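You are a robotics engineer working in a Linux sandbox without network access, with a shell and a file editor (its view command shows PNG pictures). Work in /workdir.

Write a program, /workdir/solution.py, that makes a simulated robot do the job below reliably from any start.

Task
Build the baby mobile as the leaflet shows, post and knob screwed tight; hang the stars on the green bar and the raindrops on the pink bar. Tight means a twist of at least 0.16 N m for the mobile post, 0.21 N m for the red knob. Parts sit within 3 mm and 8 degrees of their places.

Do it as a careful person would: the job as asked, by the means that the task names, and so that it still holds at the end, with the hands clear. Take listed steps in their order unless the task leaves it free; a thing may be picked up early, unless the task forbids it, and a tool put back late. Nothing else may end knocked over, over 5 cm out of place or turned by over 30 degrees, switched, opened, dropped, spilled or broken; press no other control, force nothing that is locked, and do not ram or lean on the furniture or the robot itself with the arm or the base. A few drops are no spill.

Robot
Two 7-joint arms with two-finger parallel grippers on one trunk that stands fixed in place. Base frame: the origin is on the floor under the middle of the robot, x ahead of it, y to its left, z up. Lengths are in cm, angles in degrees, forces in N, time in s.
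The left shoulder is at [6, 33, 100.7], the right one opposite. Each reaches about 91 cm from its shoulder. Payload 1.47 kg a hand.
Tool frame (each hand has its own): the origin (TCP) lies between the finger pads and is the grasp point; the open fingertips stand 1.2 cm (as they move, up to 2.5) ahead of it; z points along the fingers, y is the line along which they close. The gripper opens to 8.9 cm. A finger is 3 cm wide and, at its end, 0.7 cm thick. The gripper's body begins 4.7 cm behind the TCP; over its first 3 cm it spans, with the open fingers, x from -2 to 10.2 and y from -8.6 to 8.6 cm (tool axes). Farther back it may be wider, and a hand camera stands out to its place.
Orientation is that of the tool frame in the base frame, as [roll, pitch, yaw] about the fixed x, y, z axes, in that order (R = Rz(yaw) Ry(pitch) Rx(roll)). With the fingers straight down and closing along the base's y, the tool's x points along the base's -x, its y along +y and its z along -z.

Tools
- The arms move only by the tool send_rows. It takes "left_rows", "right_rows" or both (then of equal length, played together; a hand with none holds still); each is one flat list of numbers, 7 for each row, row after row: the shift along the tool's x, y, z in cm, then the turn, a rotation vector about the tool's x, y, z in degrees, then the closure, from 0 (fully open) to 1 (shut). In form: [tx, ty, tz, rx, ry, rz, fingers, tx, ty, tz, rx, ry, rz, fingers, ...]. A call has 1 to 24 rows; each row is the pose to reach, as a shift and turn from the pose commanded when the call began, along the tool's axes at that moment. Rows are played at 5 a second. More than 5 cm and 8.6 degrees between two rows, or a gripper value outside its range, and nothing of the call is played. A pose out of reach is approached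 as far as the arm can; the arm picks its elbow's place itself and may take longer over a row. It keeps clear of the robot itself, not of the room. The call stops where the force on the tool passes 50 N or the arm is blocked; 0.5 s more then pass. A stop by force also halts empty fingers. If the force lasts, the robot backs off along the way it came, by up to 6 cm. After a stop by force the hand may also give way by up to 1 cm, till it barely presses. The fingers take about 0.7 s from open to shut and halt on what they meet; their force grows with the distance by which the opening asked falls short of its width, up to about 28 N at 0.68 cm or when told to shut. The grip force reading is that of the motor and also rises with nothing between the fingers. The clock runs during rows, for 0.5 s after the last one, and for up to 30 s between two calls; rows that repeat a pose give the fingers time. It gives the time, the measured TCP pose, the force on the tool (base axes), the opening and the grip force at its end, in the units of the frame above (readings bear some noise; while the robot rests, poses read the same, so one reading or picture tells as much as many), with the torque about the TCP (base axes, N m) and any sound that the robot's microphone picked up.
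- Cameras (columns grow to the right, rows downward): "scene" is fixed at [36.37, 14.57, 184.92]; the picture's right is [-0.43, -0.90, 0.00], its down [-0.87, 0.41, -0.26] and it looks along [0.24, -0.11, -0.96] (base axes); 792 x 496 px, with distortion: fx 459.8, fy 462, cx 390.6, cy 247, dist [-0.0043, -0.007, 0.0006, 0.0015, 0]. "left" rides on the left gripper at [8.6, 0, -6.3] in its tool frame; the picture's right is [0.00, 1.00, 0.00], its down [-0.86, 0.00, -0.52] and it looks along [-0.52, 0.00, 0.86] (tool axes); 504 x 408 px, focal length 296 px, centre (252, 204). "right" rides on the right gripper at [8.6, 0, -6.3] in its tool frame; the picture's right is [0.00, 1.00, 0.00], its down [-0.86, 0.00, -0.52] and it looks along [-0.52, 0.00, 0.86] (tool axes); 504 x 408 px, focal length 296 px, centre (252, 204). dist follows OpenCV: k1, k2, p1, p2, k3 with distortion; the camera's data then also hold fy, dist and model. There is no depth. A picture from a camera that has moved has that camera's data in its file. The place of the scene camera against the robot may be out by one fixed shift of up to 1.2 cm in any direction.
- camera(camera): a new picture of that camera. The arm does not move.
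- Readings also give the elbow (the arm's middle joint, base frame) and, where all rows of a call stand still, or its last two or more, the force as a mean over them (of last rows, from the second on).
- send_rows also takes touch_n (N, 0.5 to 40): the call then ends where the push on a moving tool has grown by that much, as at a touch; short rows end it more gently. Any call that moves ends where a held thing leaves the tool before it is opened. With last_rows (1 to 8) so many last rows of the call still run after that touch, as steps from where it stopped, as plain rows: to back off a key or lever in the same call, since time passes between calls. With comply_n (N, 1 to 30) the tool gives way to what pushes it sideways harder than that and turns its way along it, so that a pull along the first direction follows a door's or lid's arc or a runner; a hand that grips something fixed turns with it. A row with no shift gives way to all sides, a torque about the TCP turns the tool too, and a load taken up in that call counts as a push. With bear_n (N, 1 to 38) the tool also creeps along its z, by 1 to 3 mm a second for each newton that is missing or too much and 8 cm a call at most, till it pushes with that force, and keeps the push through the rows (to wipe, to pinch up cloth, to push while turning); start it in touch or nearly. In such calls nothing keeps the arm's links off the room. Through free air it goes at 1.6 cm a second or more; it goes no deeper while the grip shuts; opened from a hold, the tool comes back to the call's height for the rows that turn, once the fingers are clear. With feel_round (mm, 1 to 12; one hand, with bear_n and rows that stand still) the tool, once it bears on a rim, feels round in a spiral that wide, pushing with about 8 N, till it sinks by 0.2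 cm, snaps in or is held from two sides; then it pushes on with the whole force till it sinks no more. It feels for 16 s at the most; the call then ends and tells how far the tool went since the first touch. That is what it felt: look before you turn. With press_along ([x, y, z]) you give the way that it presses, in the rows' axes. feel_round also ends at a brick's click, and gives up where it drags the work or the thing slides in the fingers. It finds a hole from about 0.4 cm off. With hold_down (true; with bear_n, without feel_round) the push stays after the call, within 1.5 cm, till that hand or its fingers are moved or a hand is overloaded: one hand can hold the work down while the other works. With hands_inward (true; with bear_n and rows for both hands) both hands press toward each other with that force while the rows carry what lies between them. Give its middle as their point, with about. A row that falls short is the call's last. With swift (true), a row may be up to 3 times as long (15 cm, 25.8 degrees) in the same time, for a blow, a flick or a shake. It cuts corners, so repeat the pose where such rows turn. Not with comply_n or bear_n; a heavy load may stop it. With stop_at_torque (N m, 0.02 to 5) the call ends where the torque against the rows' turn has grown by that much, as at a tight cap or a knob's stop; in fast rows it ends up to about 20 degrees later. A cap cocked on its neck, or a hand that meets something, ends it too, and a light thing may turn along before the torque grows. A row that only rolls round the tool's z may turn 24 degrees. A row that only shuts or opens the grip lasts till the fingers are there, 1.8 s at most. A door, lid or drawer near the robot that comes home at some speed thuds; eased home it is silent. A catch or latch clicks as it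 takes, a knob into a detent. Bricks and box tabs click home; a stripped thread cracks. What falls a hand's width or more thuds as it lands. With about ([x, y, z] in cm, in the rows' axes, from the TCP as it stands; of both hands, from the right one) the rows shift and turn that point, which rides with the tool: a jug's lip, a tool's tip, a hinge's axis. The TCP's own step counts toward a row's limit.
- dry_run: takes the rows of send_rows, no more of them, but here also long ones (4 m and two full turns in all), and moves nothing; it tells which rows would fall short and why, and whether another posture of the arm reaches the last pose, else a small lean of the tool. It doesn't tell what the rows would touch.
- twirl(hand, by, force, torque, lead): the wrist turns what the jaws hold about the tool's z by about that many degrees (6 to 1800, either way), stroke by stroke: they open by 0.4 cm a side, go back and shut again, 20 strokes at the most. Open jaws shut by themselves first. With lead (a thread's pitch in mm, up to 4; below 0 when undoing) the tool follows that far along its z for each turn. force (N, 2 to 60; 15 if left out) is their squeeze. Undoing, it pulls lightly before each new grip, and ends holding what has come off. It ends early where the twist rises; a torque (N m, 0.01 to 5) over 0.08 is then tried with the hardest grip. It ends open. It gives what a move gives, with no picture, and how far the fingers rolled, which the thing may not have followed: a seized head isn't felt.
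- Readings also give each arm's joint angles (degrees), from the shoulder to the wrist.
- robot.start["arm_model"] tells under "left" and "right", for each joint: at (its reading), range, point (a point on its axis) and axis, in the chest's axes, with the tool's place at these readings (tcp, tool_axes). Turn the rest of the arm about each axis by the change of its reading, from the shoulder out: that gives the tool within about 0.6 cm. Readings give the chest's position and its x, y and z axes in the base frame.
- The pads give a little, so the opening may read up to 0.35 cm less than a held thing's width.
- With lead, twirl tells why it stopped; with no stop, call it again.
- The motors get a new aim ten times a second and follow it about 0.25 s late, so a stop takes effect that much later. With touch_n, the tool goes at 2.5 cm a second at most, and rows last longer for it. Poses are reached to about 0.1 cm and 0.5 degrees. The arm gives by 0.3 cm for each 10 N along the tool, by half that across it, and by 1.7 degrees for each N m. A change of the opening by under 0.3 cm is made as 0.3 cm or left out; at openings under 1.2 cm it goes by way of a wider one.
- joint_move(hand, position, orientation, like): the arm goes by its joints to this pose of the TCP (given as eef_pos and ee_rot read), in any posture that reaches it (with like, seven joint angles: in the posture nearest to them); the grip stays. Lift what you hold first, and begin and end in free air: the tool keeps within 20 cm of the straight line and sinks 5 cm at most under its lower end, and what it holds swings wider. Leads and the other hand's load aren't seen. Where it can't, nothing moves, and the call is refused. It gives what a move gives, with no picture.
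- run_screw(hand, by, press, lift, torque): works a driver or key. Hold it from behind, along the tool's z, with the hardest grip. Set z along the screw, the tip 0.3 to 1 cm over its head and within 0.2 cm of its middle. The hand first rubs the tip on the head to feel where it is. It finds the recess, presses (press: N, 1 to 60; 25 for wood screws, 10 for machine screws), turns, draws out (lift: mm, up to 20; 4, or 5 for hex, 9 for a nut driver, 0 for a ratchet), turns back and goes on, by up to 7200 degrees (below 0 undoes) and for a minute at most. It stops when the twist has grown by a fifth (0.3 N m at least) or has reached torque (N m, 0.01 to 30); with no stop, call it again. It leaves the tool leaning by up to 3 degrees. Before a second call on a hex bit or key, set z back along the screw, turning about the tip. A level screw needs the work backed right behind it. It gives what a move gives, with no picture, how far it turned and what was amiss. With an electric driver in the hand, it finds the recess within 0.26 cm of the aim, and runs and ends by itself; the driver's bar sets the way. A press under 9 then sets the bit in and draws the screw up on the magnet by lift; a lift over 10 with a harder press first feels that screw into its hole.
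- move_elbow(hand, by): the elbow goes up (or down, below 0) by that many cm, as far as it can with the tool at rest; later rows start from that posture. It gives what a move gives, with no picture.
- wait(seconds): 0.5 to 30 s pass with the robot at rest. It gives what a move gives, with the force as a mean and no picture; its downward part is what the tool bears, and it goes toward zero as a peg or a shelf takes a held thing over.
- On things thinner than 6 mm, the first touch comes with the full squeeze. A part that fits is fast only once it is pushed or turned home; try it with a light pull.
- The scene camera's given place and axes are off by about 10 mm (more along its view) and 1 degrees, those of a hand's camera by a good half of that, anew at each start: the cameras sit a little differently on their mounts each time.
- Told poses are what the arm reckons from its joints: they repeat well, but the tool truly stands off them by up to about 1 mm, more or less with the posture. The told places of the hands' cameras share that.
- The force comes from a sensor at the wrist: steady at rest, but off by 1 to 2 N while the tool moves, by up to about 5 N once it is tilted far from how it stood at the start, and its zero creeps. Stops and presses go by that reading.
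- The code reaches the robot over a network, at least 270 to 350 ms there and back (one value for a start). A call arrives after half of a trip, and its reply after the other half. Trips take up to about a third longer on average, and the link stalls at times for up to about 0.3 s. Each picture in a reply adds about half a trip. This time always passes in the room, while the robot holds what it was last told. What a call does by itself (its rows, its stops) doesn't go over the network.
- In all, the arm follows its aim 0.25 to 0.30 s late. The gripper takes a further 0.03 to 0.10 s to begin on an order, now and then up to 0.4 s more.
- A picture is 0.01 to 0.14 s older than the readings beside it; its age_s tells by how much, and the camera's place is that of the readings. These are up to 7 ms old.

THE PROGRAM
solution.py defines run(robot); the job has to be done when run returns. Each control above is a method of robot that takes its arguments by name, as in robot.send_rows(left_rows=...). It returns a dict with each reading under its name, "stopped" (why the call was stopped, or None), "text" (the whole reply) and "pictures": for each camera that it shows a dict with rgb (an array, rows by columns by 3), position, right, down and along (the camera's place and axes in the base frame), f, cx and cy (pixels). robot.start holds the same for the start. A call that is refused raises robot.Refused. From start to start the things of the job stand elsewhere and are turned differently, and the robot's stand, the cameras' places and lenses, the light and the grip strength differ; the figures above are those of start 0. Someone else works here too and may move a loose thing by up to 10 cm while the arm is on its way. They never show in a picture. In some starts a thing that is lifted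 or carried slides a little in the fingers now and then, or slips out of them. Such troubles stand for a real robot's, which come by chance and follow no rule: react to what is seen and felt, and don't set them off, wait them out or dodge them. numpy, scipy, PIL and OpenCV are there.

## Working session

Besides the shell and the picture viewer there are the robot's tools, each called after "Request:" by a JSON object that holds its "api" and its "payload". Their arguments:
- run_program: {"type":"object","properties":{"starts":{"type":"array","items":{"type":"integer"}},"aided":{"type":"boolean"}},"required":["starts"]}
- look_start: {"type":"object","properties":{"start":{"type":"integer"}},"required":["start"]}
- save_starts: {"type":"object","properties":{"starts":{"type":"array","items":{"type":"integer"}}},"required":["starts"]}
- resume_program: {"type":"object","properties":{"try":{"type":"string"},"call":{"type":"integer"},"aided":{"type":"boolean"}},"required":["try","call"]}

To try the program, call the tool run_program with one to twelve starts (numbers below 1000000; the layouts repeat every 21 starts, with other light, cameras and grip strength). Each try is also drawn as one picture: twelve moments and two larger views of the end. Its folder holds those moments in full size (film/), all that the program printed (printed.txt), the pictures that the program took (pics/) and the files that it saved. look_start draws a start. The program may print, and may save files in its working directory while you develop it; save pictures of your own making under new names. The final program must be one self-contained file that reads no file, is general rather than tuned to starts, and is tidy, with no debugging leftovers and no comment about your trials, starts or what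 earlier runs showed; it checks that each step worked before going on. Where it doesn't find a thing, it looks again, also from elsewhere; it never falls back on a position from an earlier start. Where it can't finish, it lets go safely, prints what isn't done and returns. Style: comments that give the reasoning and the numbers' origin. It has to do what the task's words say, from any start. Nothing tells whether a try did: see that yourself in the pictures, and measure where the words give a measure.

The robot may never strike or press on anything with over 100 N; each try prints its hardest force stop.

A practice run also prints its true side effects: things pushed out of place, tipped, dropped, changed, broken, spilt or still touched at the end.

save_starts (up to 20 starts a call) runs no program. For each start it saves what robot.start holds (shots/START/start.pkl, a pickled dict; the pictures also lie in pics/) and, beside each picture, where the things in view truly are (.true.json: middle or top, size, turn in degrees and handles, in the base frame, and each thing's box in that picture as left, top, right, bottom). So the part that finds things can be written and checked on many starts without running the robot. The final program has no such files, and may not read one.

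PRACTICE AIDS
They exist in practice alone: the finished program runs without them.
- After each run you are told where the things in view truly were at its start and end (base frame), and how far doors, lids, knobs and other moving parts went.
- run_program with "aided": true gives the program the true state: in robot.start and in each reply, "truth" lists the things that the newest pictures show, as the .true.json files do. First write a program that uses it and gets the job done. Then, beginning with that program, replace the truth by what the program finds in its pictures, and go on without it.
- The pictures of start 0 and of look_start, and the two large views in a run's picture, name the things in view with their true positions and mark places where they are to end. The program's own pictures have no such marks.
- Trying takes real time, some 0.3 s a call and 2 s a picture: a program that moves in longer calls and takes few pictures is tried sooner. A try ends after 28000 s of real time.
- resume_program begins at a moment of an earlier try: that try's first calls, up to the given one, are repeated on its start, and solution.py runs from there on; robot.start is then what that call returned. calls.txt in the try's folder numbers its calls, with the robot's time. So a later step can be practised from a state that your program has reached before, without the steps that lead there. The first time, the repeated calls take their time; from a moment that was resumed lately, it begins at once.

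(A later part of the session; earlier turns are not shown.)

```bash
cd /workdir; cat m/5_handle.py
```

```text
# ---------------------------------------------------------------- taking and putting down

BACK = 5.0      # the straight way of the empty hand to and from a part
LIFT = 5.0 * Z  # the straight way of a part from and to the table
NEAR = 61.0     # within this distance of its shoulder a hand works upright over the mobile
FLOOR = 0.24    # the least height of the fingers over the table

# A place for a part in the mobile's frame, the way to it from free air, and its price.
Goal = namedtuple('Goal', 'seat entry price')
# What a part is fetched for. Screws have to be held from above, on their axis.
Errand = namedtuple('Errand', 'arms goals screw')


def usable(arm, room, pose, entry, holds, enough=np.inf):
    """The holds that work for a part at this pose, with what they cost there.

    The hand has to fit round the part, come and go along its own axis, and take the part along
    the entry. The cheapest holds are checked first, until there are enough.
    """
    tools = pose @ holds.poses
    prices = np.full(holds.count, np.inf)
    for width in np.unique(holds.widths):
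        balls = np.vstack([hand_balls(width), hand_balls(width + SPARE)])
        same = np.flatnonzero(holds.widths == width)
        lowest = (tools[same, 2, :3] @ balls[:, :3].T - balls[:, 3]).min(1) + tools[same, 2, 3]
        prices[same[lowest > TABLE + FLOOR]] = 0
    prices[tools[:, 2, 2] > 0.42] = np.inf  # the wrist would hang down to the table
    for stations in (tools, tools @ shift(-BACK * Z), shift(entry) @ tools):
        left = prices < np.inf
        prices[left] = np.maximum(prices[left], arm.strain(stations[left]) if left.any() else 0)
    # Fingers that point upward, or a camera below them, lose the table as a plain background.
    holds = holds.dearer(prices + 2 * ramp(tools[:, 2, 0], -0.2, -0.8) + 4 * ramp(tools[:, 2, 2], 0, 1))
    prices = np.full(holds.count, np.inf)
    for first in range(0, holds.count, 200):
        batch = holds.where(slice(first, first + 200))
        tools = pose @ batch.poses
        gaps = np.min([room.gap(*arm.chain.links(arm.chain.solve(each)[0])) - spare for each, spare
                       in ((tools, 1.5), (tools @ shift(-BACK * Z), 0.5), (shift(entry) @ tools, 0.5))], 0)
        for width in np.unique(batch.widths):
            same = batch.widths == width
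            for share in (0, 0.5, 1):
                empty, loaded = tools[same] @ shift(-share * BACK * Z), shift(share * entry) @ tools[same]
                gaps[same] = np.min([gaps[same], room.hand_gap(empty, width + SPARE, False),
                                     room.hand_gap(loaded, width, False)], 0)
        prices[first:first + 200] = np.where(gaps > 0.35, 2.5 * ramp(gaps, 2, 0.35) ** 2, np.inf)
        if np.isfinite(prices).sum() >= enough:
            break
    return holds.dearer(prices)


def on_axis(holds):
    """The holds from above whose TCP is on the part's axis, as nearly as a real grip gets."""
    return holds.where((holds.poses[:, 2, 2] < -0.99) & (norm(place(holds.poses)[:, :2]) < 0.55))


def cheapest(options):
    """The option whose last item, a Holds, has the lowest price; None if all are empty."""
    return min((option for option in options if option[-1].count),
               key=lambda option: option[-1].prices[0], default=None)


class Handling(Bench):
    """Gets parts into a hand in the way that their next step needs."""

    def builder(self):
        """The arm that stacks and screws: the one on the side where those parts lie."""
        parts = [b.middle for b in (self.post, self.drum, self.green, self.pink, self.knob)]
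        return self.nearest_arm(np.mean(parts, 0))

    def user(self, part):
        return self.nearest_arm(part.middle) if part.shape in (STAR, RAINDROP) else self.builder

    def way_out(self, body):
        """How a loose part leaves its place: up, or off the peg that it hangs on."""
        if body.pose[2, 3] < TABLE + 15:
            return LIFT * (body is not self.mobile)
        if body.shape in (STAR, RAINDROP):
            return 4 * unit((place(body.pose) - place(self.mobile.pose)) * (X + Y))
        return (TABLE + 28 - body.pose[2, 3]) * Z

    def ways_to_take(self, arm, body, room, holds):
        """Those of the holds that work where the body lies; if it is in a hand, the one it has."""
        if not body.holder:
            return usable(arm, room, body.pose, self.way_out(body), holds)
        own = Holds(inverse(body.pose)[None], np.array([arm.gap]), np.zeros(1))
        return own.where(np.array([body.holder is arm]))

    def plan(self, body, errand, room, base=None):
        """The cheapest (arm, goal, holds) that gets the body to a goal in one go, or None.

        base: the frame that the goals are given in, if it is not the mobile as it stands.
        """
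        pose = self.mobile.pose if base is None else base
        suitable = on_axis if errand.screw else lambda holds: holds
        options = []
        for arm in errand.arms:
            holds = suitable(self.ways_to_take(arm, body, room, suitable(holds_of(body.shape))))
            options += [(arm, goal, usable(arm, room, pose @ goal.seat, pose[:3, :3] @ goal.entry,
                                           holds.dearer(goal.price), 60)) for goal in errand.goals]
        return cheapest(options)

    def fetch(self, body, errand):
        """Gets the body into a hand that can take it to a goal; returns that arm and goal."""
        for _ in range(12):
            if not body.holder and not body.sure:
                self.find(body)
            firm = not body.holder or body.sure and self.check_grip(body.holder, body.holder.look())
            plan = firm and self.plan(body, errand, Room(self.others(body)))
            if not plan:
                self.move_aside(body, errand)
            elif body.holder:
                return plan[:2]
            else:
                self.take(plan[0], body, plan[2])
        raise Trouble(f'there is no way to hold the {body.name}')

    def take(self, arm, body, wanted):
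        """Looks from afar and from near, grips the body by one of the holds, and lifts it."""
        holds, views = wanted, []
        for back in (14, BACK, BACK, BACK, BACK):
            station = body.pose @ holds.poses[:1] @ shift(-back * Z)
            if back > BACK and (arm.strain(station) > 3 or Room(self.others()).hand_gap(station, OPEN) < 2):
                continue
            arm.fingers(holds.widths[0] + SPARE)
            self.go(arm, station[0])
            views = views[-1:] + [arm.look()]
            self.sight(body, views)
            self.refresh(views[-1], body)
            holds = self.ways_to_take(arm, body, Room(self.others(body)), wanted)
            if not holds.count:
                raise Trouble(f'the {body.name} cannot be taken as planned')
            steps = inverse(arm.pose) @ body.pose @ holds.poses @ shift(-BACK * Z)
            astray = norm(place(steps)) / 1.5 + norm(rotation_vector(steps)) / 12
            best = (holds.prices + 0.3 * astray).argmin()
            holds = holds.where([best])
            if astray[best] < 1.5:
                break
        else:
            raise Trouble(f'the {body.name} does not stay put')
        grasp, width, way_out = body.pose @ holds.poses[0], holds.widths[0], self.way_out(body)
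        arm.fingers(width + SPARE)
        arm.line(grasp @ shift(-(BACK - 1) * Z))
        arm.approach(grasp)
        if not arm.grip(width):
            body.sure = False
            arm.missed.append(grasp)
            raise Trouble(f'the fingers did not get the {body.name}')
        # The pads centre the part and square it up; along them it stays where it lay.
        short = inverse(arm.pose) @ grasp
        body.pose = shift(place(short) * (X + Z)) @ turn(rotation_vector(short) * Y) @ inverse(holds.poses[0])
        body.holder, arm.held = arm, body
        result, = fit([body], [GRIPPED], [arm.look()], self.others())
        arm.first_seen = result.body.pose if result.support > CLOSE else body.pose
        arm.gripped = body.pose = body.pose if alike(body.pose, arm.first_seen, 0.4, 4) else arm.first_seen
        arm.line(shift(way_out) @ arm.pose, 1.5)

    def check_grip(self, arm, view):
        """Measures how the part sits between the pads, since it may have slid or swung.

        One view from so near is off by up to 2 mm, but always alike: only the change since the
        first view of this grip counts.
        """
        body, others = arm.held, self.others()
        result, = fit([body.at(arm.first_seen)], [GRIPPED], [view], others)
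        for steps, doubt in ((range(-1, 2), 0.8), (range(-4, 5), 0.65)):
            if result.support < doubt:
                swings = [0] if body.shape is KNOB else steps  # a near ball does not show its swing
                poses = [shift((x, 0, z)) @ swing(body.pose, 2 * Z, 18 * k * Y)
                         for x, z, k in itertools.product(steps, (0, 1), swings)]
                if body.shape in (STAR, RAINDROP):  # the ring can also roll between the pads
                    poses += [*body.pose @ turns(Z, range(-36, 37, 6))]
                best = max((fit([body.at(pose)], [GRIPPED], [view], others)[0] for pose in poses),
                           key=lambda each: each.worth)
                result = best if best.worth > 1.2 * result.worth else result
        if not self.believe(body, result):
            return False
        # A shift along the line of sight hardly shows, and the fit wanders by 5 mm that way.
        sight, change = unit(place(body.pose) - place(view.camera.told)), place(body.pose - arm.first_seen)
        still = alike(shift(-0.85 * sight * (sight @ change)) @ body.pose, arm.first_seen, 0.14, 2.6)
        body.pose = arm.gripped if still else body.pose @ inverse(arm.first_seen) @ arm.gripped
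        return True

    def release(self, arm):
        """Lets go and backs off; returns a view of what was let go."""
        arm.unload()
        arm.let_go(BACK)
        return arm.look()

    def free_places(self, body, user, room, site):
        """(price, pose) of places on the table that suit the user's arm, cheapest first."""
        here = carry(body.holder.pose, body.middle[None])[0] if body.holder else body.middle
        spots = grid(100, 2.5) + TABLE * Z
        spots = spots[self.off_table(spots) < -3]
        prices = (0.3 * np.maximum(np.abs(level_distance(spots, user.chain.shoulder) - 52) - 7, 0)
                  + 0.02 * level_distance(spots, here)
                  + 4 * ramp(level_distance(spots, site), 26, 10)    # the hand needs room there
                  + 2 * ramp(self.off_table(spots), -10, -3))         # it may be nudged, or roll
        spots, prices = spots[prices < prices.min() + 8], prices[prices < prices.min() + 8]
        core, found = 0.6 * body.shape.corners + 0.4 * body.shape.centre, []
        for number, rest in enumerate(body.shape.rests):
            for yaw in turns(Z, range(0, 360, 30)):
                poses = shift(spots) @ yaw @ rest
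                gaps = room.body_gap(poses, body.shape, False)
                total = prices + 4 * number + 3 * ramp(gaps, 4, 1.5)
                good = np.flatnonzero((gaps > 1.5) & (self.off_table(carry(poses, core)).max(1) < -1))
                good = good[np.argsort(total[good])]
                good = good[np.sort(thin(spots[good], 7))[:8]]
                found += zip(total[good], poses[good])
        return sorted(found, key=lambda each: each[0])

    def ways_to_put(self, body, ways, room, places, over=0):
        """(arm, pose, holds) for the first 30 places that one of the ways reaches, cheapest first."""
        options = (cheapest((arm, twin, usable(arm, room, shift(over * Z) @ twin, LIFT, holds.dearer(price), 60))
                            for arm, holds in ways.items() for twin in body.shape.rolled(pose))
                   for price, pose in places)
        return sorted(itertools.islice(filter(None, options), 30), key=lambda option: option[2].prices[0])

    def move_aside(self, body, errand, coming=()):
        """Puts the body where the errand can be done from, or else at least somewhere better.

        coming: bodies that stand for room that will be needed later; the last is the mobile.
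        """
        room, later = Room(self.others(body)), Room([*self.others(body), *coming])
        ways = {arm: self.ways_to_take(arm, body, room, holds_of(body.shape)) for arm in self.arms}
        if not any(holds.count for holds in ways.values()):
            return self.free(body)
        site = place((self.mobile, *coming)[-1].pose)
        user = min(errand.arms, key=lambda arm: level_distance(arm.chain.shoulder, site))
        places = self.free_places(body, user, later, site)
        options = self.ways_to_put(body, ways, room, places)
        if body.holder and not options:
            # Anywhere will do; if the part has slid, the fingertips may meet the table before it.
            anywhere = self.free_places(body, body.holder, later, site)
            options = (self.ways_to_put(body, ways, room, anywhere)
                       or self.ways_to_put(body, ways, room, anywhere, 1.2))
        if not options:
            if body.holder:
                raise Trouble(f'there is no place for the {body.name}')
            return self.free(body)

        def serves(pose, errand=errand, base=None):
            there = Body(body.name, body.shape, pose)
            return self.plan(there, errand, later, base) if errand.goals else self.handy(there, errand.arms, later)

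        choice = next((option for option in options if serves(option[1])), None)
        if not choice:  # it takes two moves, and the first has to lead on to a place that serves
            good = itertools.islice(filter(serves, (pose for _, pose in places[:48:5])), 4)
            onward = Errand(self.arms, [Goal(pose, LIFT, 0) for pose in good], False)
            choice = next((option for option in options if serves(option[1], onward, np.eye(4))), options[0])
        arm, pose, holds = choice
        if not body.holder:
            self.take(arm, body, holds)
        self.set_down(arm, pose)

    def handy(self, body, arms, room):
        """Whether one of the arms can take the body without much strain."""
        holds = holds_of(body.shape)
        return any((usable(arm, room, body.pose, LIFT, holds, 1).prices < 6).any() for arm in arms)

    def set_down(self, arm, pose):
        body = arm.held
        self.go(arm, shift(LIFT) @ pose @ inverse(body.pose))
        view = arm.look()
        self.check_grip(arm, view)
        self.refresh(view)
        if Room(self.others()).body_gap(pose[None], body.shape, False) < 0.7:
            raise Trouble(f'the place for the {body.name} is taken')
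        goal = pose @ inverse(body.pose)
        if not (arm.feel(shift(1.0 * Z) @ goal, 0.4, 6) or arm.feel(shift(-2.5 * Z) @ goal, 0.12)):
            raise Trouble(f'the {body.name} did not meet the table')
        view = self.release(arm)
        body.pose = pose
        self.sight(body, [view])

    def free(self, body):
        """Helps a part that no hand can take: by a push, or by taking a neighbour away."""
        room, shoulder = Room(self.others(body)), self.nearest_arm(body.middle).chain.shoulder
        offsets = []
        for offset in carry(turns(Z, range(0, 360, 20)), np.outer((2.5, 5), X)).reshape(-1, 3):
            poses = shift(np.linspace(0 * offset, offset, 6)) @ body.pose
            gaps = np.minimum(room.body_gap(poses, body.shape, False), 2.5)  # room for a finger
            there = body.at(poses[-1])
            before, after = (max(level_distance(b.middle, shoulder), NEAR) for b in (body, there))
            if (gaps.min() > min(gaps[0], 1) - 0.2
                    and self.off_table(there.middle) < max(self.off_table(body.middle), -2)):
                gain = before - after + gaps[-1] - gaps[0] + 6 * self.handy(there, self.arms, room)
                offsets += [(gain, offset)] if gain > 1.5 else []
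        for _, offset in sorted(offsets, key=lambda each: -each[0]):
            ways = [way for arm in self.arms for way in self.ways_to_push(arm, body, offset, room)]
            if ways:
                return self.push(body, *min(ways, key=lambda way: way[0])[1:])
        own = Room([body])
        near = [b for b in self.others(body, self.leaflet, self.mobile)
                if own.body_gap(b.pose[None], b.shape, False)[0] < Room.FAR
                and self.handy(b, self.arms, Room(self.others(b)))]
        if not near:
            raise Trouble(f'the {body.name} is out of reach')
        neighbour = min(near, key=lambda b: level_distance(b.middle, shoulder))
        lane = shift(np.outer((0, 5, 10), unit((shoulder - body.middle) * (X + Y)))) @ body.pose
        return self.clear_away(neighbour, [body.at(pose) for pose in lane], self.mobile.pose)

    def ways_to_push(self, arm, body, offset, room):
        """(price, arm, start, end) for the shut fingers to push the body by that offset."""
        own, tips, way = Room([body]), hand_balls(0), unit(offset)
        out, across = unit((body.middle - arm.chain.shoulder) * (X + Y)), np.cross(Z, way)
        breadth = np.ptp(carry(body.pose, body.shape.skin) @ across)
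        leans = [toward(heading(out) + aside) * np.tan(np.radians(tilt))
                 for tilt in (20, 32, 43) for aside in (0, -45, 45)]
        for share, lean, roll in itertools.product(
                (0, -0.3, 0.3) if breadth > 12 else (0,), [0, *leans], range(0, 360, 90)):
            tool = frame(lean - Z, way) @ turn(roll * Z)
            height = TABLE + 0.4 - (carry(tool, tips[:, :3])[:, 2] - tips[:, 3]).min()
            aim = (body.middle + share * breadth * across - fingertip(0) * tool[:3, 2]) * (X + Y) + height * Z
            poses = shift(aim - np.outer(np.arange(body.shape.radius + 6, 0, -0.4), way)) @ tool
            free = np.minimum.accumulate(own.hand_gap(poses, 0, False)) > 1.0
            if free[0] and not free[-1]:
                start = poses[free.sum() - 1]
                path = shift([LIFT, *np.linspace(0 * way, offset + way, 5)]) @ start
                price = arm.strain(path).max() + 2 * abs(share)
                if price < np.inf and min(room.hand_gap(path, 0, False).min(),
                                          room.gap(*arm.chain.links(arm.chain.solve(path)[0])).min() - 1) > 0.5:
                    yield price, arm, start, path[-1]

    def push(self, body, arm, start, end):
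        arm.fingers(0)
        self.go(arm, shift(LIFT) @ start)
        was = body.middle
        self.sight(body, [arm.look()])
        if level_distance(was, body.middle) < 0.7:
            arm.approach(start)
            arm.feel(end, 0.4, 8)
            way = place(arm.pose) - place(start)
            body.pose, body.sure = shift(0.8 * way * (X + Y)) @ body.pose, False
            arm.line(shift(-0.8 * unit(way)) @ arm.pose)
            arm.line(shift(LIFT) @ arm.pose)

    def clear_away(self, part, lane, site):
        """Takes a part out of a lane of bodies, and away from the mobile that will stand at the site."""
        if not part.sure:
            self.find(part)
        self.move_aside(part, Errand([self.user(part)], [], False), [*lane, Body('mobile', ENVELOPE, site)])
```

```bash
cd /workdir; cat m/6_job.py
```

```text
# ---------------------------------------------------------------- building the mobile

# Each part's height over its seat when its hole first meets the stud below it.
MEETS = {POST: 1.3, DRUM: 5.8, GREEN: 2.8, PINK: 2.0, KNOB: 1.2}
PITCH = 0.125  # of both threads, as for M8
STIFF = 0.09   # a twist that tells of the seat; a running thread takes about 0.03 N m
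ATTEMPTS = 10


def top_hold(shape):
    """The TCP's height on the axis of a screw, and the screw's width there."""
    holds = on_axis(holds_of(shape)).dearer(0)
    return holds.poses[0, 2, 3], holds.widths[0]


class Job(Handling):
    """The leaflet's steps. Each can be begun again from whatever a failed attempt has left."""

    def add_to_mobile(self, part, seat, colour=None):
        self.mobile.shape = self.mobile.shape.plus(part.shape, seat, colour)
        self.bodies.remove(part)

    def remove_from_mobile(self, part):
        hung, self.hung = self.hung, {}
        self.mobile.shape = Shape('wood', [p for p in self.mobile.shape.pieces if p.colour != 'mask'])
        self.bodies += hung
        part.pose, part.sure = self.mobile.pose @ hung.pop(part), False
        for other, seat in hung.items():
            self.book(other, seat)

    def place_foot(self):
        """Slides the foot by its stud to where the builder can work upright over the mobile."""
        foot, shoulder = self.mobile, self.builder.chain.shoulder
        for _ in range(12):
            if not foot.sure:
                self.find(foot)
            here = place(foot.pose)
            if level_distance(here, shoulder) < NEAR + 2:
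                return
            sites = grid(100, 1) + TABLE * Z
            sites = sites[(level_distance(sites, shoulder) < NEAR) & (self.off_table(sites) < -7.5)]
            lanes, parts = np.linspace(here + 0 * sites, sites, 15)[..., :2], self.others(foot)
            gaps = np.array([cKDTree(carry(b.pose, b.shape.skin)[:, :2]).query(lanes)[0] for b in parts]) - 7.55
            # A part that lies close by the foot now is no hindrance if the foot leaves it behind.
            blocks = gaps.min(1) < np.minimum(0.8, gaps[:, 0] - 0.1)
            best = (level_distance(sites, here) / 5 + 4 * blocks.sum(0)
                    + (ramp(gaps[:, -1], 6, 0) * ~blocks).sum(0)).argmin()
            lane = shift(np.linspace(0 * here, sites[best] - here, 5)) @ foot.pose
            if blocks[:, best].any():
                self.clear_away(parts[blocks[:, best].argmax()], [foot.at(pose) for pose in lane], lane[-1])
            else:
                self.slide_foot(lane)
        raise Trouble('the foot stays out of reach')

    def make_room(self):
        """Moves the parts that the growing mobile would shut off."""
        for part in self.others(self.leaflet, self.mobile, self.post):
            for arms in [[self.user(part)]] + 4 * [self.arms]:  # if need be, it is handed on later
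                room = Room(self.others(part) + [Body('mobile', ENVELOPE, self.mobile.pose)])
                if self.handy(part, arms, room):
                    break
                self.clear_away(part, [], self.mobile.pose)

    def slide_foot(self, lane):
        foot, room, options = self.mobile, Room(self.others(self.mobile)), []
        for arm in self.arms:
            holds = holds_of(FOOT)
            for pose in lane[::2]:
                holds = usable(arm, room, pose, 0 * Z, holds)
            options.append((arm, holds))
        if not cheapest(options):
            raise Trouble('no hand reaches the stud of the foot')
        arm, holds = cheapest(options)
        self.take(arm, foot, holds)
        way = (place(lane[-1]) - place(arm.pose @ foot.pose)) * (X + Y)
        if norm(way - place(lane[-1]) + place(lane[0])) < 1:  # else it was moved, and the lane is void
            arm.feel(shift(way) @ arm.pose, 0.5, 12)
        self.sight(foot, [self.release(arm)])

    def sight_mobile(self, views):
        """Measures the mobile; it is sought round its place if it is not there."""
        mobile, hiding = self.mobile, self.hiding(self.mobile)
        result, = fit([mobile], [STANDING], views, hiding)
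        if result.support < CLOSE:
            self.believe(mobile, self.sought(mobile, views[-1:], hiding, mobile.middle))
            raise Trouble('the mobile is not where it was')
        # A lean of the fit comes from the camera's error; the top, which is nearest, is what counts.
        top = mobile.shape.corners[:, 2].max() * Z
        mobile.pose = frame(Z, result.body.pose[:3, 0], carry(result.body.pose, top[None])[0] - top)

    def bring(self, arm, goal):
        """Takes the held part to its way in, and measures both it and the mobile from there.

        The part hides its own place, so the hand looks from a little to each side. The post, wood
        like the foot, only stands out against the table.
        """
        self.mobile.pose[2, 3] = TABLE
        entry = self.mobile.pose[:3, :3] @ goal.entry
        station = shift(entry) @ self.mobile.pose @ goal.seat @ inverse(arm.held.pose)
        side = unit(np.cross(entry, place(station @ arm.camera.told) - place(station @ arm.held.pose)))
        room, views = Room(self.others()), []
        for sign in (1, -1):
            peeks = shift(np.outer((11, 8) * (arm.held is self.post) + (3.5, 2, 0), sign * side)) @ station
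            free = (arm.strain(peeks) < 6) & (arm.clearance(room, peeks, arm.chain.solve(peeks)[0]) > 1)
            self.go(arm, peeks[free.argmax() if free.any() else -1])
            views.append(arm.look())
        if not self.check_grip(arm, views[-1]):
            raise Trouble(f'the {arm.held.name} sits oddly in the fingers')
        self.sight_mobile(views)

    def over_seat(self, part, seat, height, offset=(0, 0, 0)):
        """The tool pose that holds the part at that height over its seat, off by (x, y, twist)."""
        x, y, twist = offset
        return shift((x, y, height)) @ self.mobile.pose @ seat @ turn(twist * Z) @ inverse(part.pose)

    def height_over(self, part, seat):
        pose = part.holder.pose @ part.pose if part.holder else part.pose
        return pose[2, 3] - (self.mobile.pose @ seat)[2, 3]

    def lower(self, arm, part, seat, home=0.3):
        """Lowers the part over the stud or the post till it rests less than home over its seat.

        The mobile tips at about 2 N sideways, so a part that misses the stud is lifted and tried
        again beside that spot. Once round the post, it is only wriggled in its 0.5 mm of play.
        """
        self.mobile.pose[2, 3] = TABLE
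        meets, offset = MEETS[part.shape], np.zeros(3)
        height, tries, wriggles = meets, 0, 0
        while tries < 45 and wriggles < 8:
            if height > meets - 0.5:
                # A sunflower's seeds cover a disc evenly; a thread is caught from 0.8 mm off.
                offset = 0.07 * tries ** 0.5 * toward(137.5 * tries)
                arm.settle(self.over_seat(part, seat, meets + (0.3 if tries else 0.8), offset))
                caught = arm.feel(self.over_seat(part, seat, meets - 0.4, offset), 0.07, 2.5)
                tries += 1
            else:
                wriggle = [(24 - k) / 110 * toward(60 * k) + 1.5 * np.sin(k * np.pi / 12) * Z
                           for k in range(1, 25)]
                arm.send([self.over_seat(part, seat, height - 0.02, offset + each) for each in wriggle])
                caught, wriggles = False, wriggles + 1
            if not caught and not arm.feel(self.over_seat(part, seat, -0.6, offset), 0.12, 2.5):
                arm.line(self.over_seat(part, seat, meets, offset), 1.5)
                raise Trouble(f'the {part.name} met nothing')
            height = self.height_over(part, seat)
            if height > meets + 0.15:  # it has slid down between the pads
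                part.pose = shift((meets - height) * arm.pose[2, :3]) @ part.pose
            # Lower than a notch is deep, a part is only held askew and settles once it is let go.
            if height < home or wriggles > 3 and height < 0.65:
                return
        arm.line(self.over_seat(part, seat, meets + 1, offset), 0.5)
        part.sure = False  # it may be held the wrong way round, so it is to be put down and taken anew
        raise Trouble(f'the {part.name} catches on the post')

    def misfit(self, part, seat, views, slack):
        """The part's pose in its seat's frame as the views show it, or None if it is not there.

        Mobile and part are fitted in the same views, so the camera's error drops out.
        """
        mobile, others = self.mobile, self.others(self.mobile, part)
        whole = Body('mobile', mobile.shape.plus(part.shape, seat, 'mask'), mobile.pose)
        pose = fit([whole], [STANDING], views, others)[0].body.pose
        result, = fit([part.at(pose @ seat)], [slack], views, others + [mobile.at(pose)])
        return inverse(pose @ seat) @ result.body.pose if result.support > CLOSE else None

    def on_seat(self, part, seat, views):
        """The post centres a part, so only its height and its lean can be wrong."""
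        error = self.misfit(part, seat, views, (0.03, 0.03, 1, 3, 3, 3))
        return error is not None and abs(error[2, 3]) < 0.3 and angle_between(error[:3, 2], Z) < 4

    def on_post(self, part, height):
        """Whether a loose part is round the mobile's axis, at most that high over its seat."""
        return (not part.holder and level_distance(place(part.pose), place(self.mobile.pose)) < 0.6
                and abs(self.height_over(part, PLACES[part.shape][0])) < height)

    def locate_both(self, part):
        for body in (self.mobile, part):
            if not body.sure and not body.holder:
                self.find(body)

    def stack(self, part):
        """Puts the drum or a bar over the post."""
        self.locate_both(part)
        seat, entry = PLACES[part.shape][0], (MEETS[part.shape] + 1.5) * Z
        if self.on_post(part, 0.3) and (part is self.drum or part.pose[2, 2] > 0):
            views = self.inspect(part.middle)  # it has fallen into its place
        else:
            spins = turns(Z, (0, 180) if part is self.pink else range(0, 360, 30))
            goals = [Goal(seat @ spin, entry, (part is self.green) * self.crowding(spin)) for spin in spins]
            arm, goal = self.fetch(part, Errand([self.builder], goals, False))
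            self.bring(arm, goal)
            self.lower(arm, part, goal.seat)
            views = [self.release(arm)]
        if part is self.green:  # from now on the green bar gives the mobile its heading
            self.mobile.pose = frame(Z, part.pose[:3, 0], place(self.mobile.pose))
        if not self.on_seat(part, seat, views):
            part.sure = False
            raise Trouble(f'the {part.name} is not on its seat')
        self.add_to_mobile(part, seat)

    def crowding(self, spin):
        """A price for pegs that would stand out over the parts that are stacked next."""
        pegs = carry(self.mobile.pose @ spin, 13.8 * np.array([X, Y, -X, -Y]))
        return sum(3 * ramp(level_distance(pegs, body.middle).min(), 12, 4)
                   for body in (self.pink, self.knob) if body.pose is not None)

    # ------------------------------------------------------------ the two screws

    def screw(self, part, torque):
        self.locate_both(part)
        if not (self.on_post(part, MEETS[part.shape] - 0.35) and part.pose[2, 2] > 0.99):
            self.start_thread(part)
        self.tighten(part, torque)
        self.add_to_mobile(part, PLACES[part.shape][0])

    def start_thread(self, part):
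        """Sets the post or the knob on its stud and turns it till the thread has taken it."""
        seat, meets = PLACES[part.shape][0], MEETS[part.shape]
        goals = [Goal(seat @ spin, (meets + 1.5) * Z, 0) for spin in SPINS[::3]]
        arm, goal = self.fetch(part, Errand([self.builder], goals, True))
        # The part is round, so the wrist may begin far back and have a long stroke before it.
        roll = -arm.outward * arm.chain.solve(self.over_seat(part, goal.seat, 0)[None])[0][0, 6]
        goal = goal._replace(seat=goal.seat @ turn((roll + 100) * Z))
        self.bring(arm, goal)
        self.lower(arm, part, goal.seat, meets - 0.4)
        stroke = [swing(arm.pose, place(self.mobile.pose), -angle * Z) for angle in range(8, 161, 8)]
        arm.send(stroke, bear_n=5, press_along=(-arm.pose[2, :3]).tolist())
        if not -0.2 < self.height_over(part, seat) < meets - 0.35:
            raise Trouble(f'the thread did not take the {part.name}')
        arm.unload()
        arm.let_go(2.5)

    def hover(self, point, width):
        """Opens the builder's fingers over a point; views from opposite sides cancel each other's error."""
        arm = self.builder
        arm.fingers(width + SPARE)
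        self.go(arm, arm.upright(point + 3.5 * Z, 40))
        views = [arm.look()]
        arm.roll_to(arm.pose @ turn(-180 * Z), -180)
        return views + [arm.look()]

    def tighten(self, part, torque):
        """Turns a screw, stroke by stroke, till the wrist has felt more than that twist."""
        arm, seat = self.builder, PLACES[part.shape][0]
        over, width = top_hold(part.shape)
        views = self.hover(place(part.pose) + over * Z, width)
        if not self.believe(part, fit([part], [UPRIGHT], views, self.hiding(part))[0]):
            part.sure = self.mobile.sure = False
            raise Trouble(f'the {part.name} is not where it was')
        self.mobile.pose[:2, 3] = carry(part.pose, over * Z[None])[0, :2]
        height, rolled, twists = max(self.height_over(part, seat), 0), 0, []
        for _ in range(16):
            start = arm.upright(place(self.mobile.pose @ seat) + (over + height) * Z, -140)
            if rolled:
                arm.roll_to(start, -rolled)
            else:
                arm.approach(start)
            # A push keeps the foot from turning, but uses up some of the pads' hold; if the twist
            # falls short, more push and less are tried by turns.
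            rolled, twist = self.stroke(part, (5, 8, 3)[len(twists) % 3], torque + 0.07)
            height = max(height - PITCH * rolled / 360, 0)
            twists += [twist] if twist > STIFF else []
            # The reading is good to 0.02 N m. A weak grip may not give all of the margin aimed at.
            if max(twists, default=0) > torque + (0.07 if len(twists) < 3 else 0.03):
                break
        else:
            raise Trouble(f'the {part.name} does not get tight')
        arm.let_go(BACK)
        views = self.hover(place(self.mobile.pose @ seat) + over * Z, width)
        if part is self.knob:  # the bars may have turned along
            self.believe(self.mobile, self.turned(self.mobile.pose, views, self.others(self.mobile)))
        if not self.on_seat(part, seat, views):
            raise Trouble(f'the {part.name} is tight but not on its seat')

    def stroke(self, part, push, enough):
        """Grips a screw, turns it and lets go; returns the angle and the highest twist read.

        The pads slip at about 0.3 N m and would then roll the mobile sideways. So the hand turns
        fast only while the thread runs freely; else by steps of 4 degrees, each adding 0.06 N m.
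        """
        arm, width = self.builder, top_hold(part.shape)[1]
        idle, weight, top = arm.torque[2], arm.force[2], arm.pose[2, 3]
        rolled, twists, steps = 0, [0], 4
        held = arm.grip(width)
        while held and rolled < (290 if steps else 230) and max(twists) < enough:
            before = arm.pose
            if steps:
                stopped = arm.send(before @ turns(Z, (2, 4)), bear_n=push)
                twists.append(arm.torque[2] - idle)
            else:
                stopped = arm.send(before @ turns(Z, (15, 30, 45, 60)), bear_n=push, stop_at_torque=STIFF)
            steps = 4 if stopped or arm.torque[2] - idle > STIFF else max(steps - 1, 0)
            rolled += rotation_vector(inverse(before) @ arm.pose)[2]
            held = arm.gap > width - 0.5
            # Slipping pads also sink, and must not come to rub on the bar under the knob.
            if np.greater(twists, STIFF).sum() > 8 or top - arm.pose[2, 3] > 0.45:
                break
        if not held:
            part.sure = self.mobile.sure = False
            raise Trouble(f'the {part.name} is not between the fingers')
        # The arm has given 0.03 cm for each newton, and would lurch if let go under that load.
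        arm.send([arm.pose @ shift(-0.03 * (arm.force[2] - weight) * Z)])
        arm.fingers(width + SPARE)
        return rolled, max(twists)

    # ------------------------------------------------------------ the ornaments

    def turn_mobile(self, angle):
        """Turns the whole mobile clockwise, so that neither thread comes loose.

        It goes in portions, since after half a turn the two ends of a bar could not be told apart.
        """
        for _ in range(6):
            if angle < 10:
                return
            before = self.mobile.pose
            self.turn_by_knob(angle / np.ceil(angle / 151))
            angle += rotation_vector(inverse(before) @ self.mobile.pose)[2]
        raise Trouble('the mobile does not turn')

    def turn_by_knob(self, angle):
        arm, (over, width) = self.builder, top_hold(KNOB)
        top = PLACES[KNOB][0] @ shift(over * Z)
        self.sight_mobile(self.hover(place(self.mobile.pose @ top), width))
        start = arm.upright(place(self.mobile.pose @ top), -angle / 2)
        arm.roll_to(shift(3.5 * Z) @ start, 140 - angle / 2)
        arm.approach(start)
        if not arm.grip(width):
            self.mobile.sure = False
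            raise Trouble('the fingers did not get the knob')
        # The foot would drag with as much twist as the pads hold, so it is lifted just clear.
        arm.line(shift(0.6 * Z) @ start, 0.15)
        # It starts and stops gently, so that the ornaments do not swing.
        ease = (1 - np.cos(np.linspace(0, np.pi, 25)[1:])) / 2
        arm.send(arm.pose @ turns(Z, angle * ease))
        arm.feel(start @ turn(angle * Z) @ shift(0.1 * Z), 0.1, 5)
        arm.let_go(BACK)
        # The pads may have slipped, so it has turned by anything up to that angle.
        views = [arm.look()]
        self.believe(self.mobile, self.turned(self.mobile.pose @ turn(-angle / 2 * Z), views,
                                              self.others(self.mobile)))
        self.sight_mobile(views)

    def pegs(self, shape, angle=0):
        """The goals for an ornament, priced for the mobile turned by that angle.

        The ring goes over a free peg's end bead, centred on the peg.
        """
        pose = self.mobile.pose @ turn(-angle * Z)
        return [Goal(shift(PLAY * Z) @ seat, 4.5 * seat[:3, 2],
                     0.5 * self.hazard(place(pose @ seat @ shift(4.5 * Z))))
                for seat in self.free_seats(shape)]

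    def choose_ornament(self, loose):
        """The one to hang next, and by how much to turn the mobile for it; None if no turn helps."""
        options = []
        for angle, part in itertools.product(range(0, 271, 30), loose):
            mobile = self.mobile.at(self.mobile.pose @ turn(-angle * Z))
            errand = Errand(self.arms, self.pegs(part.shape, angle), False)
            plan = self.plan(part, errand, Room(self.others(part, self.mobile) + [mobile]), mobile.pose)
            if plan:
                options.append((plan[2].prices[0] + 2.5 * (angle > 0) + angle / 200, part, angle))
        return min(options, key=lambda option: option[0], default=(0, loose[0], None))[1:]

    def prepare(self, loose):
        """Turns the mobile, and if need be moves an ornament, so that one can be hung; returns it."""
        for _ in range(6):
            part, angle = self.choose_ornament(loose)
            if angle == 0 or angle and not part.holder:
                self.turn_mobile(angle)
                return part
            if part.holder:
                self.move_aside(part, Errand([part.holder], [], False))
                continue
            if not self.handy(part, self.arms, Room(self.others(part))):
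                # Midway between two bars, a hand has the most room to get at it.
                self.turn_mobile((45 - heading(carry(inverse(self.mobile.pose), part.middle[None])[0])) % 90)
            self.clear_away(part, [], self.mobile.pose)
        raise Trouble(f'there is no way to hang the {part.name}')

    def hang(self, shape):
        """Hangs one more ornament of this kind on its bar."""
        loose = [body for body in self.bodies if body.shape is shape]
        loose = [body for body in loose if body.holder] or loose
        for part in loose:
            self.locate_both(part)
        for part, goal in itertools.product(loose, self.pegs(shape)):
            seat = shift(-PLAY * Z) @ goal.seat
            if not part.holder and norm(place(part.pose) - place(self.mobile.pose @ seat)) < 1:
                if self.hangs(part, seat, self.inspect(part.middle)):  # it has fallen into its place
                    return self.book(part, seat)
        part = self.prepare(loose)
        arm, goal = self.fetch(part, Errand(self.arms, self.pegs(shape), False))
        self.bring(arm, goal)
        seat, home = shift(-PLAY * Z) @ goal.seat, self.over_seat(part, goal.seat, 0)
        outside = shift(self.mobile.pose[:3, :3] @ goal.entry) @ home
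        arm.settle(outside)
        if arm.feel(home, 0.2, 2):
            arm.line(outside, 1)
            raise Trouble(f'the {part.name} met the end of its peg')
        self.sight_mobile([arm.look()])
        arm.settle(self.over_seat(part, seat, 0.1))
        # The view along the peg is a poor judge of depth, so a doubt is settled from above.
        if not (self.hangs(part, seat, [self.release(arm)]) or self.hangs(part, seat, self.inspect(part.middle))):
            part.sure = False
            raise Trouble(f'the {part.name} does not hang in its place')
        self.book(part, seat)

    def hangs(self, part, seat, views):
        """Whether it hangs near the middle of the free peg; gravity sees to the rest."""
        error = self.misfit(part, seat, views, (0.5, 0.5, 0.3, 8, 8, 8))
        return error is not None and norm(error[:2, 3]) < 0.5 and abs(error[2, 3]) < 0.3

    def book(self, part, seat):
        # It may swing, so it is no guide to the mobile's pose; it only hides and hinders.
        self.hung[part] = seat
        self.add_to_mobile(part, seat, 'mask')

    def review(self):
        """Checks with the hands clear that nothing has been knocked off its peg meanwhile."""
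        for arm in self.arms:
            self.park(arm)
        view = self.scene()
        for part, seat in list(self.hung.items()):
            pose = self.mobile.pose @ seat
            if view.sample(tint(part.shape.colour, view.rgb), carry(pose, part.shape.skin)).mean() > 0.3:
                continue
            self.remove_from_mobile(part)
            if self.hangs(part, seat, self.inspect(place(pose))):
                self.book(part, seat)
        while len(self.hung) < 4:
            self.hang(next(body.shape for body in self.bodies if body.shape in (STAR, RAINDROP)))
        for arm in self.arms:
            self.park(arm)

    # ------------------------------------------------------------ when an attempt fails

    def attempt(self, step, *arguments):
        """Tries a step till it works; False if it never does."""
        for number in range(ATTEMPTS):
            if number % 3 == 2:  # what keeps failing may rest on a wrong belief
                for body in self.others():
                    body.sure = False
            try:
                step(*arguments)
                return True
            except (Trouble, self.robot.Refused) as trouble:
                print(f'Trying again, since {trouble}.')
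            for arm in self.arms:
                with contextlib.suppress(Trouble, self.robot.Refused):
                    self.withdraw(arm)
        return False

    def withdraw(self, arm):
        """Gets a hand away from whatever it was at."""
        if arm.held is self.mobile:
            arm.unload()
        if arm.pose[2, 3] > TABLE + 33 or arm.parked:  # well over the finished mobile
            return
        if not arm.held and arm.closure == 1:
            arm.fingers(arm.gap + SPARE)
        ways = [straight(arm.pose, shift(BACK * way) @ arm.pose, 1.0) for way in (Z, -arm.pose[:3, 2])]
        room = Room(self.others())
        best = max(ways if not arm.held else ways[:1],
                   key=lambda poses: arm.clearance(room, poses, np.tile(arm.joints, (len(poses), 1))).mean())
        arm.feel(best[-1], 0.5, 6)

    def give_up(self):
        """Puts down what is held and takes the hands away."""
        def clear():
            for arm in self.arms:
                if arm.held:
                    self.move_aside(arm.held, Errand([arm], [], False))
            for arm in self.arms:
                self.park(arm)

        self.attempt(clear)


def run(robot):
    job = Job(robot)
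    steps = [('looking round', job.survey), ('finding the parts', job.find_rest),
             ('placing the foot', job.place_foot), ('making room', job.make_room),
             ('screwing the post tight', job.screw, job.post, 0.16),
             ('stacking the drum', job.stack, job.drum),
             ('stacking the green bar', job.stack, job.green),
             ('stacking the pink bar', job.stack, job.pink),
             ('screwing the knob tight', job.screw, job.knob, 0.21),
             ('hanging the first star', job.hang, STAR), ('hanging the second star', job.hang, STAR),
             ('hanging the first raindrop', job.hang, RAINDROP),
             ('hanging the second raindrop', job.hang, RAINDROP), ('the last check', job.review)]
    for number, (name, *step) in enumerate(steps):
        if not job.attempt(*step):
            job.give_up()
            print('Not done:', ', '.join(name for name, *_ in steps[number:]) + '.')
            return
        print(f'Done: {name}.')
```

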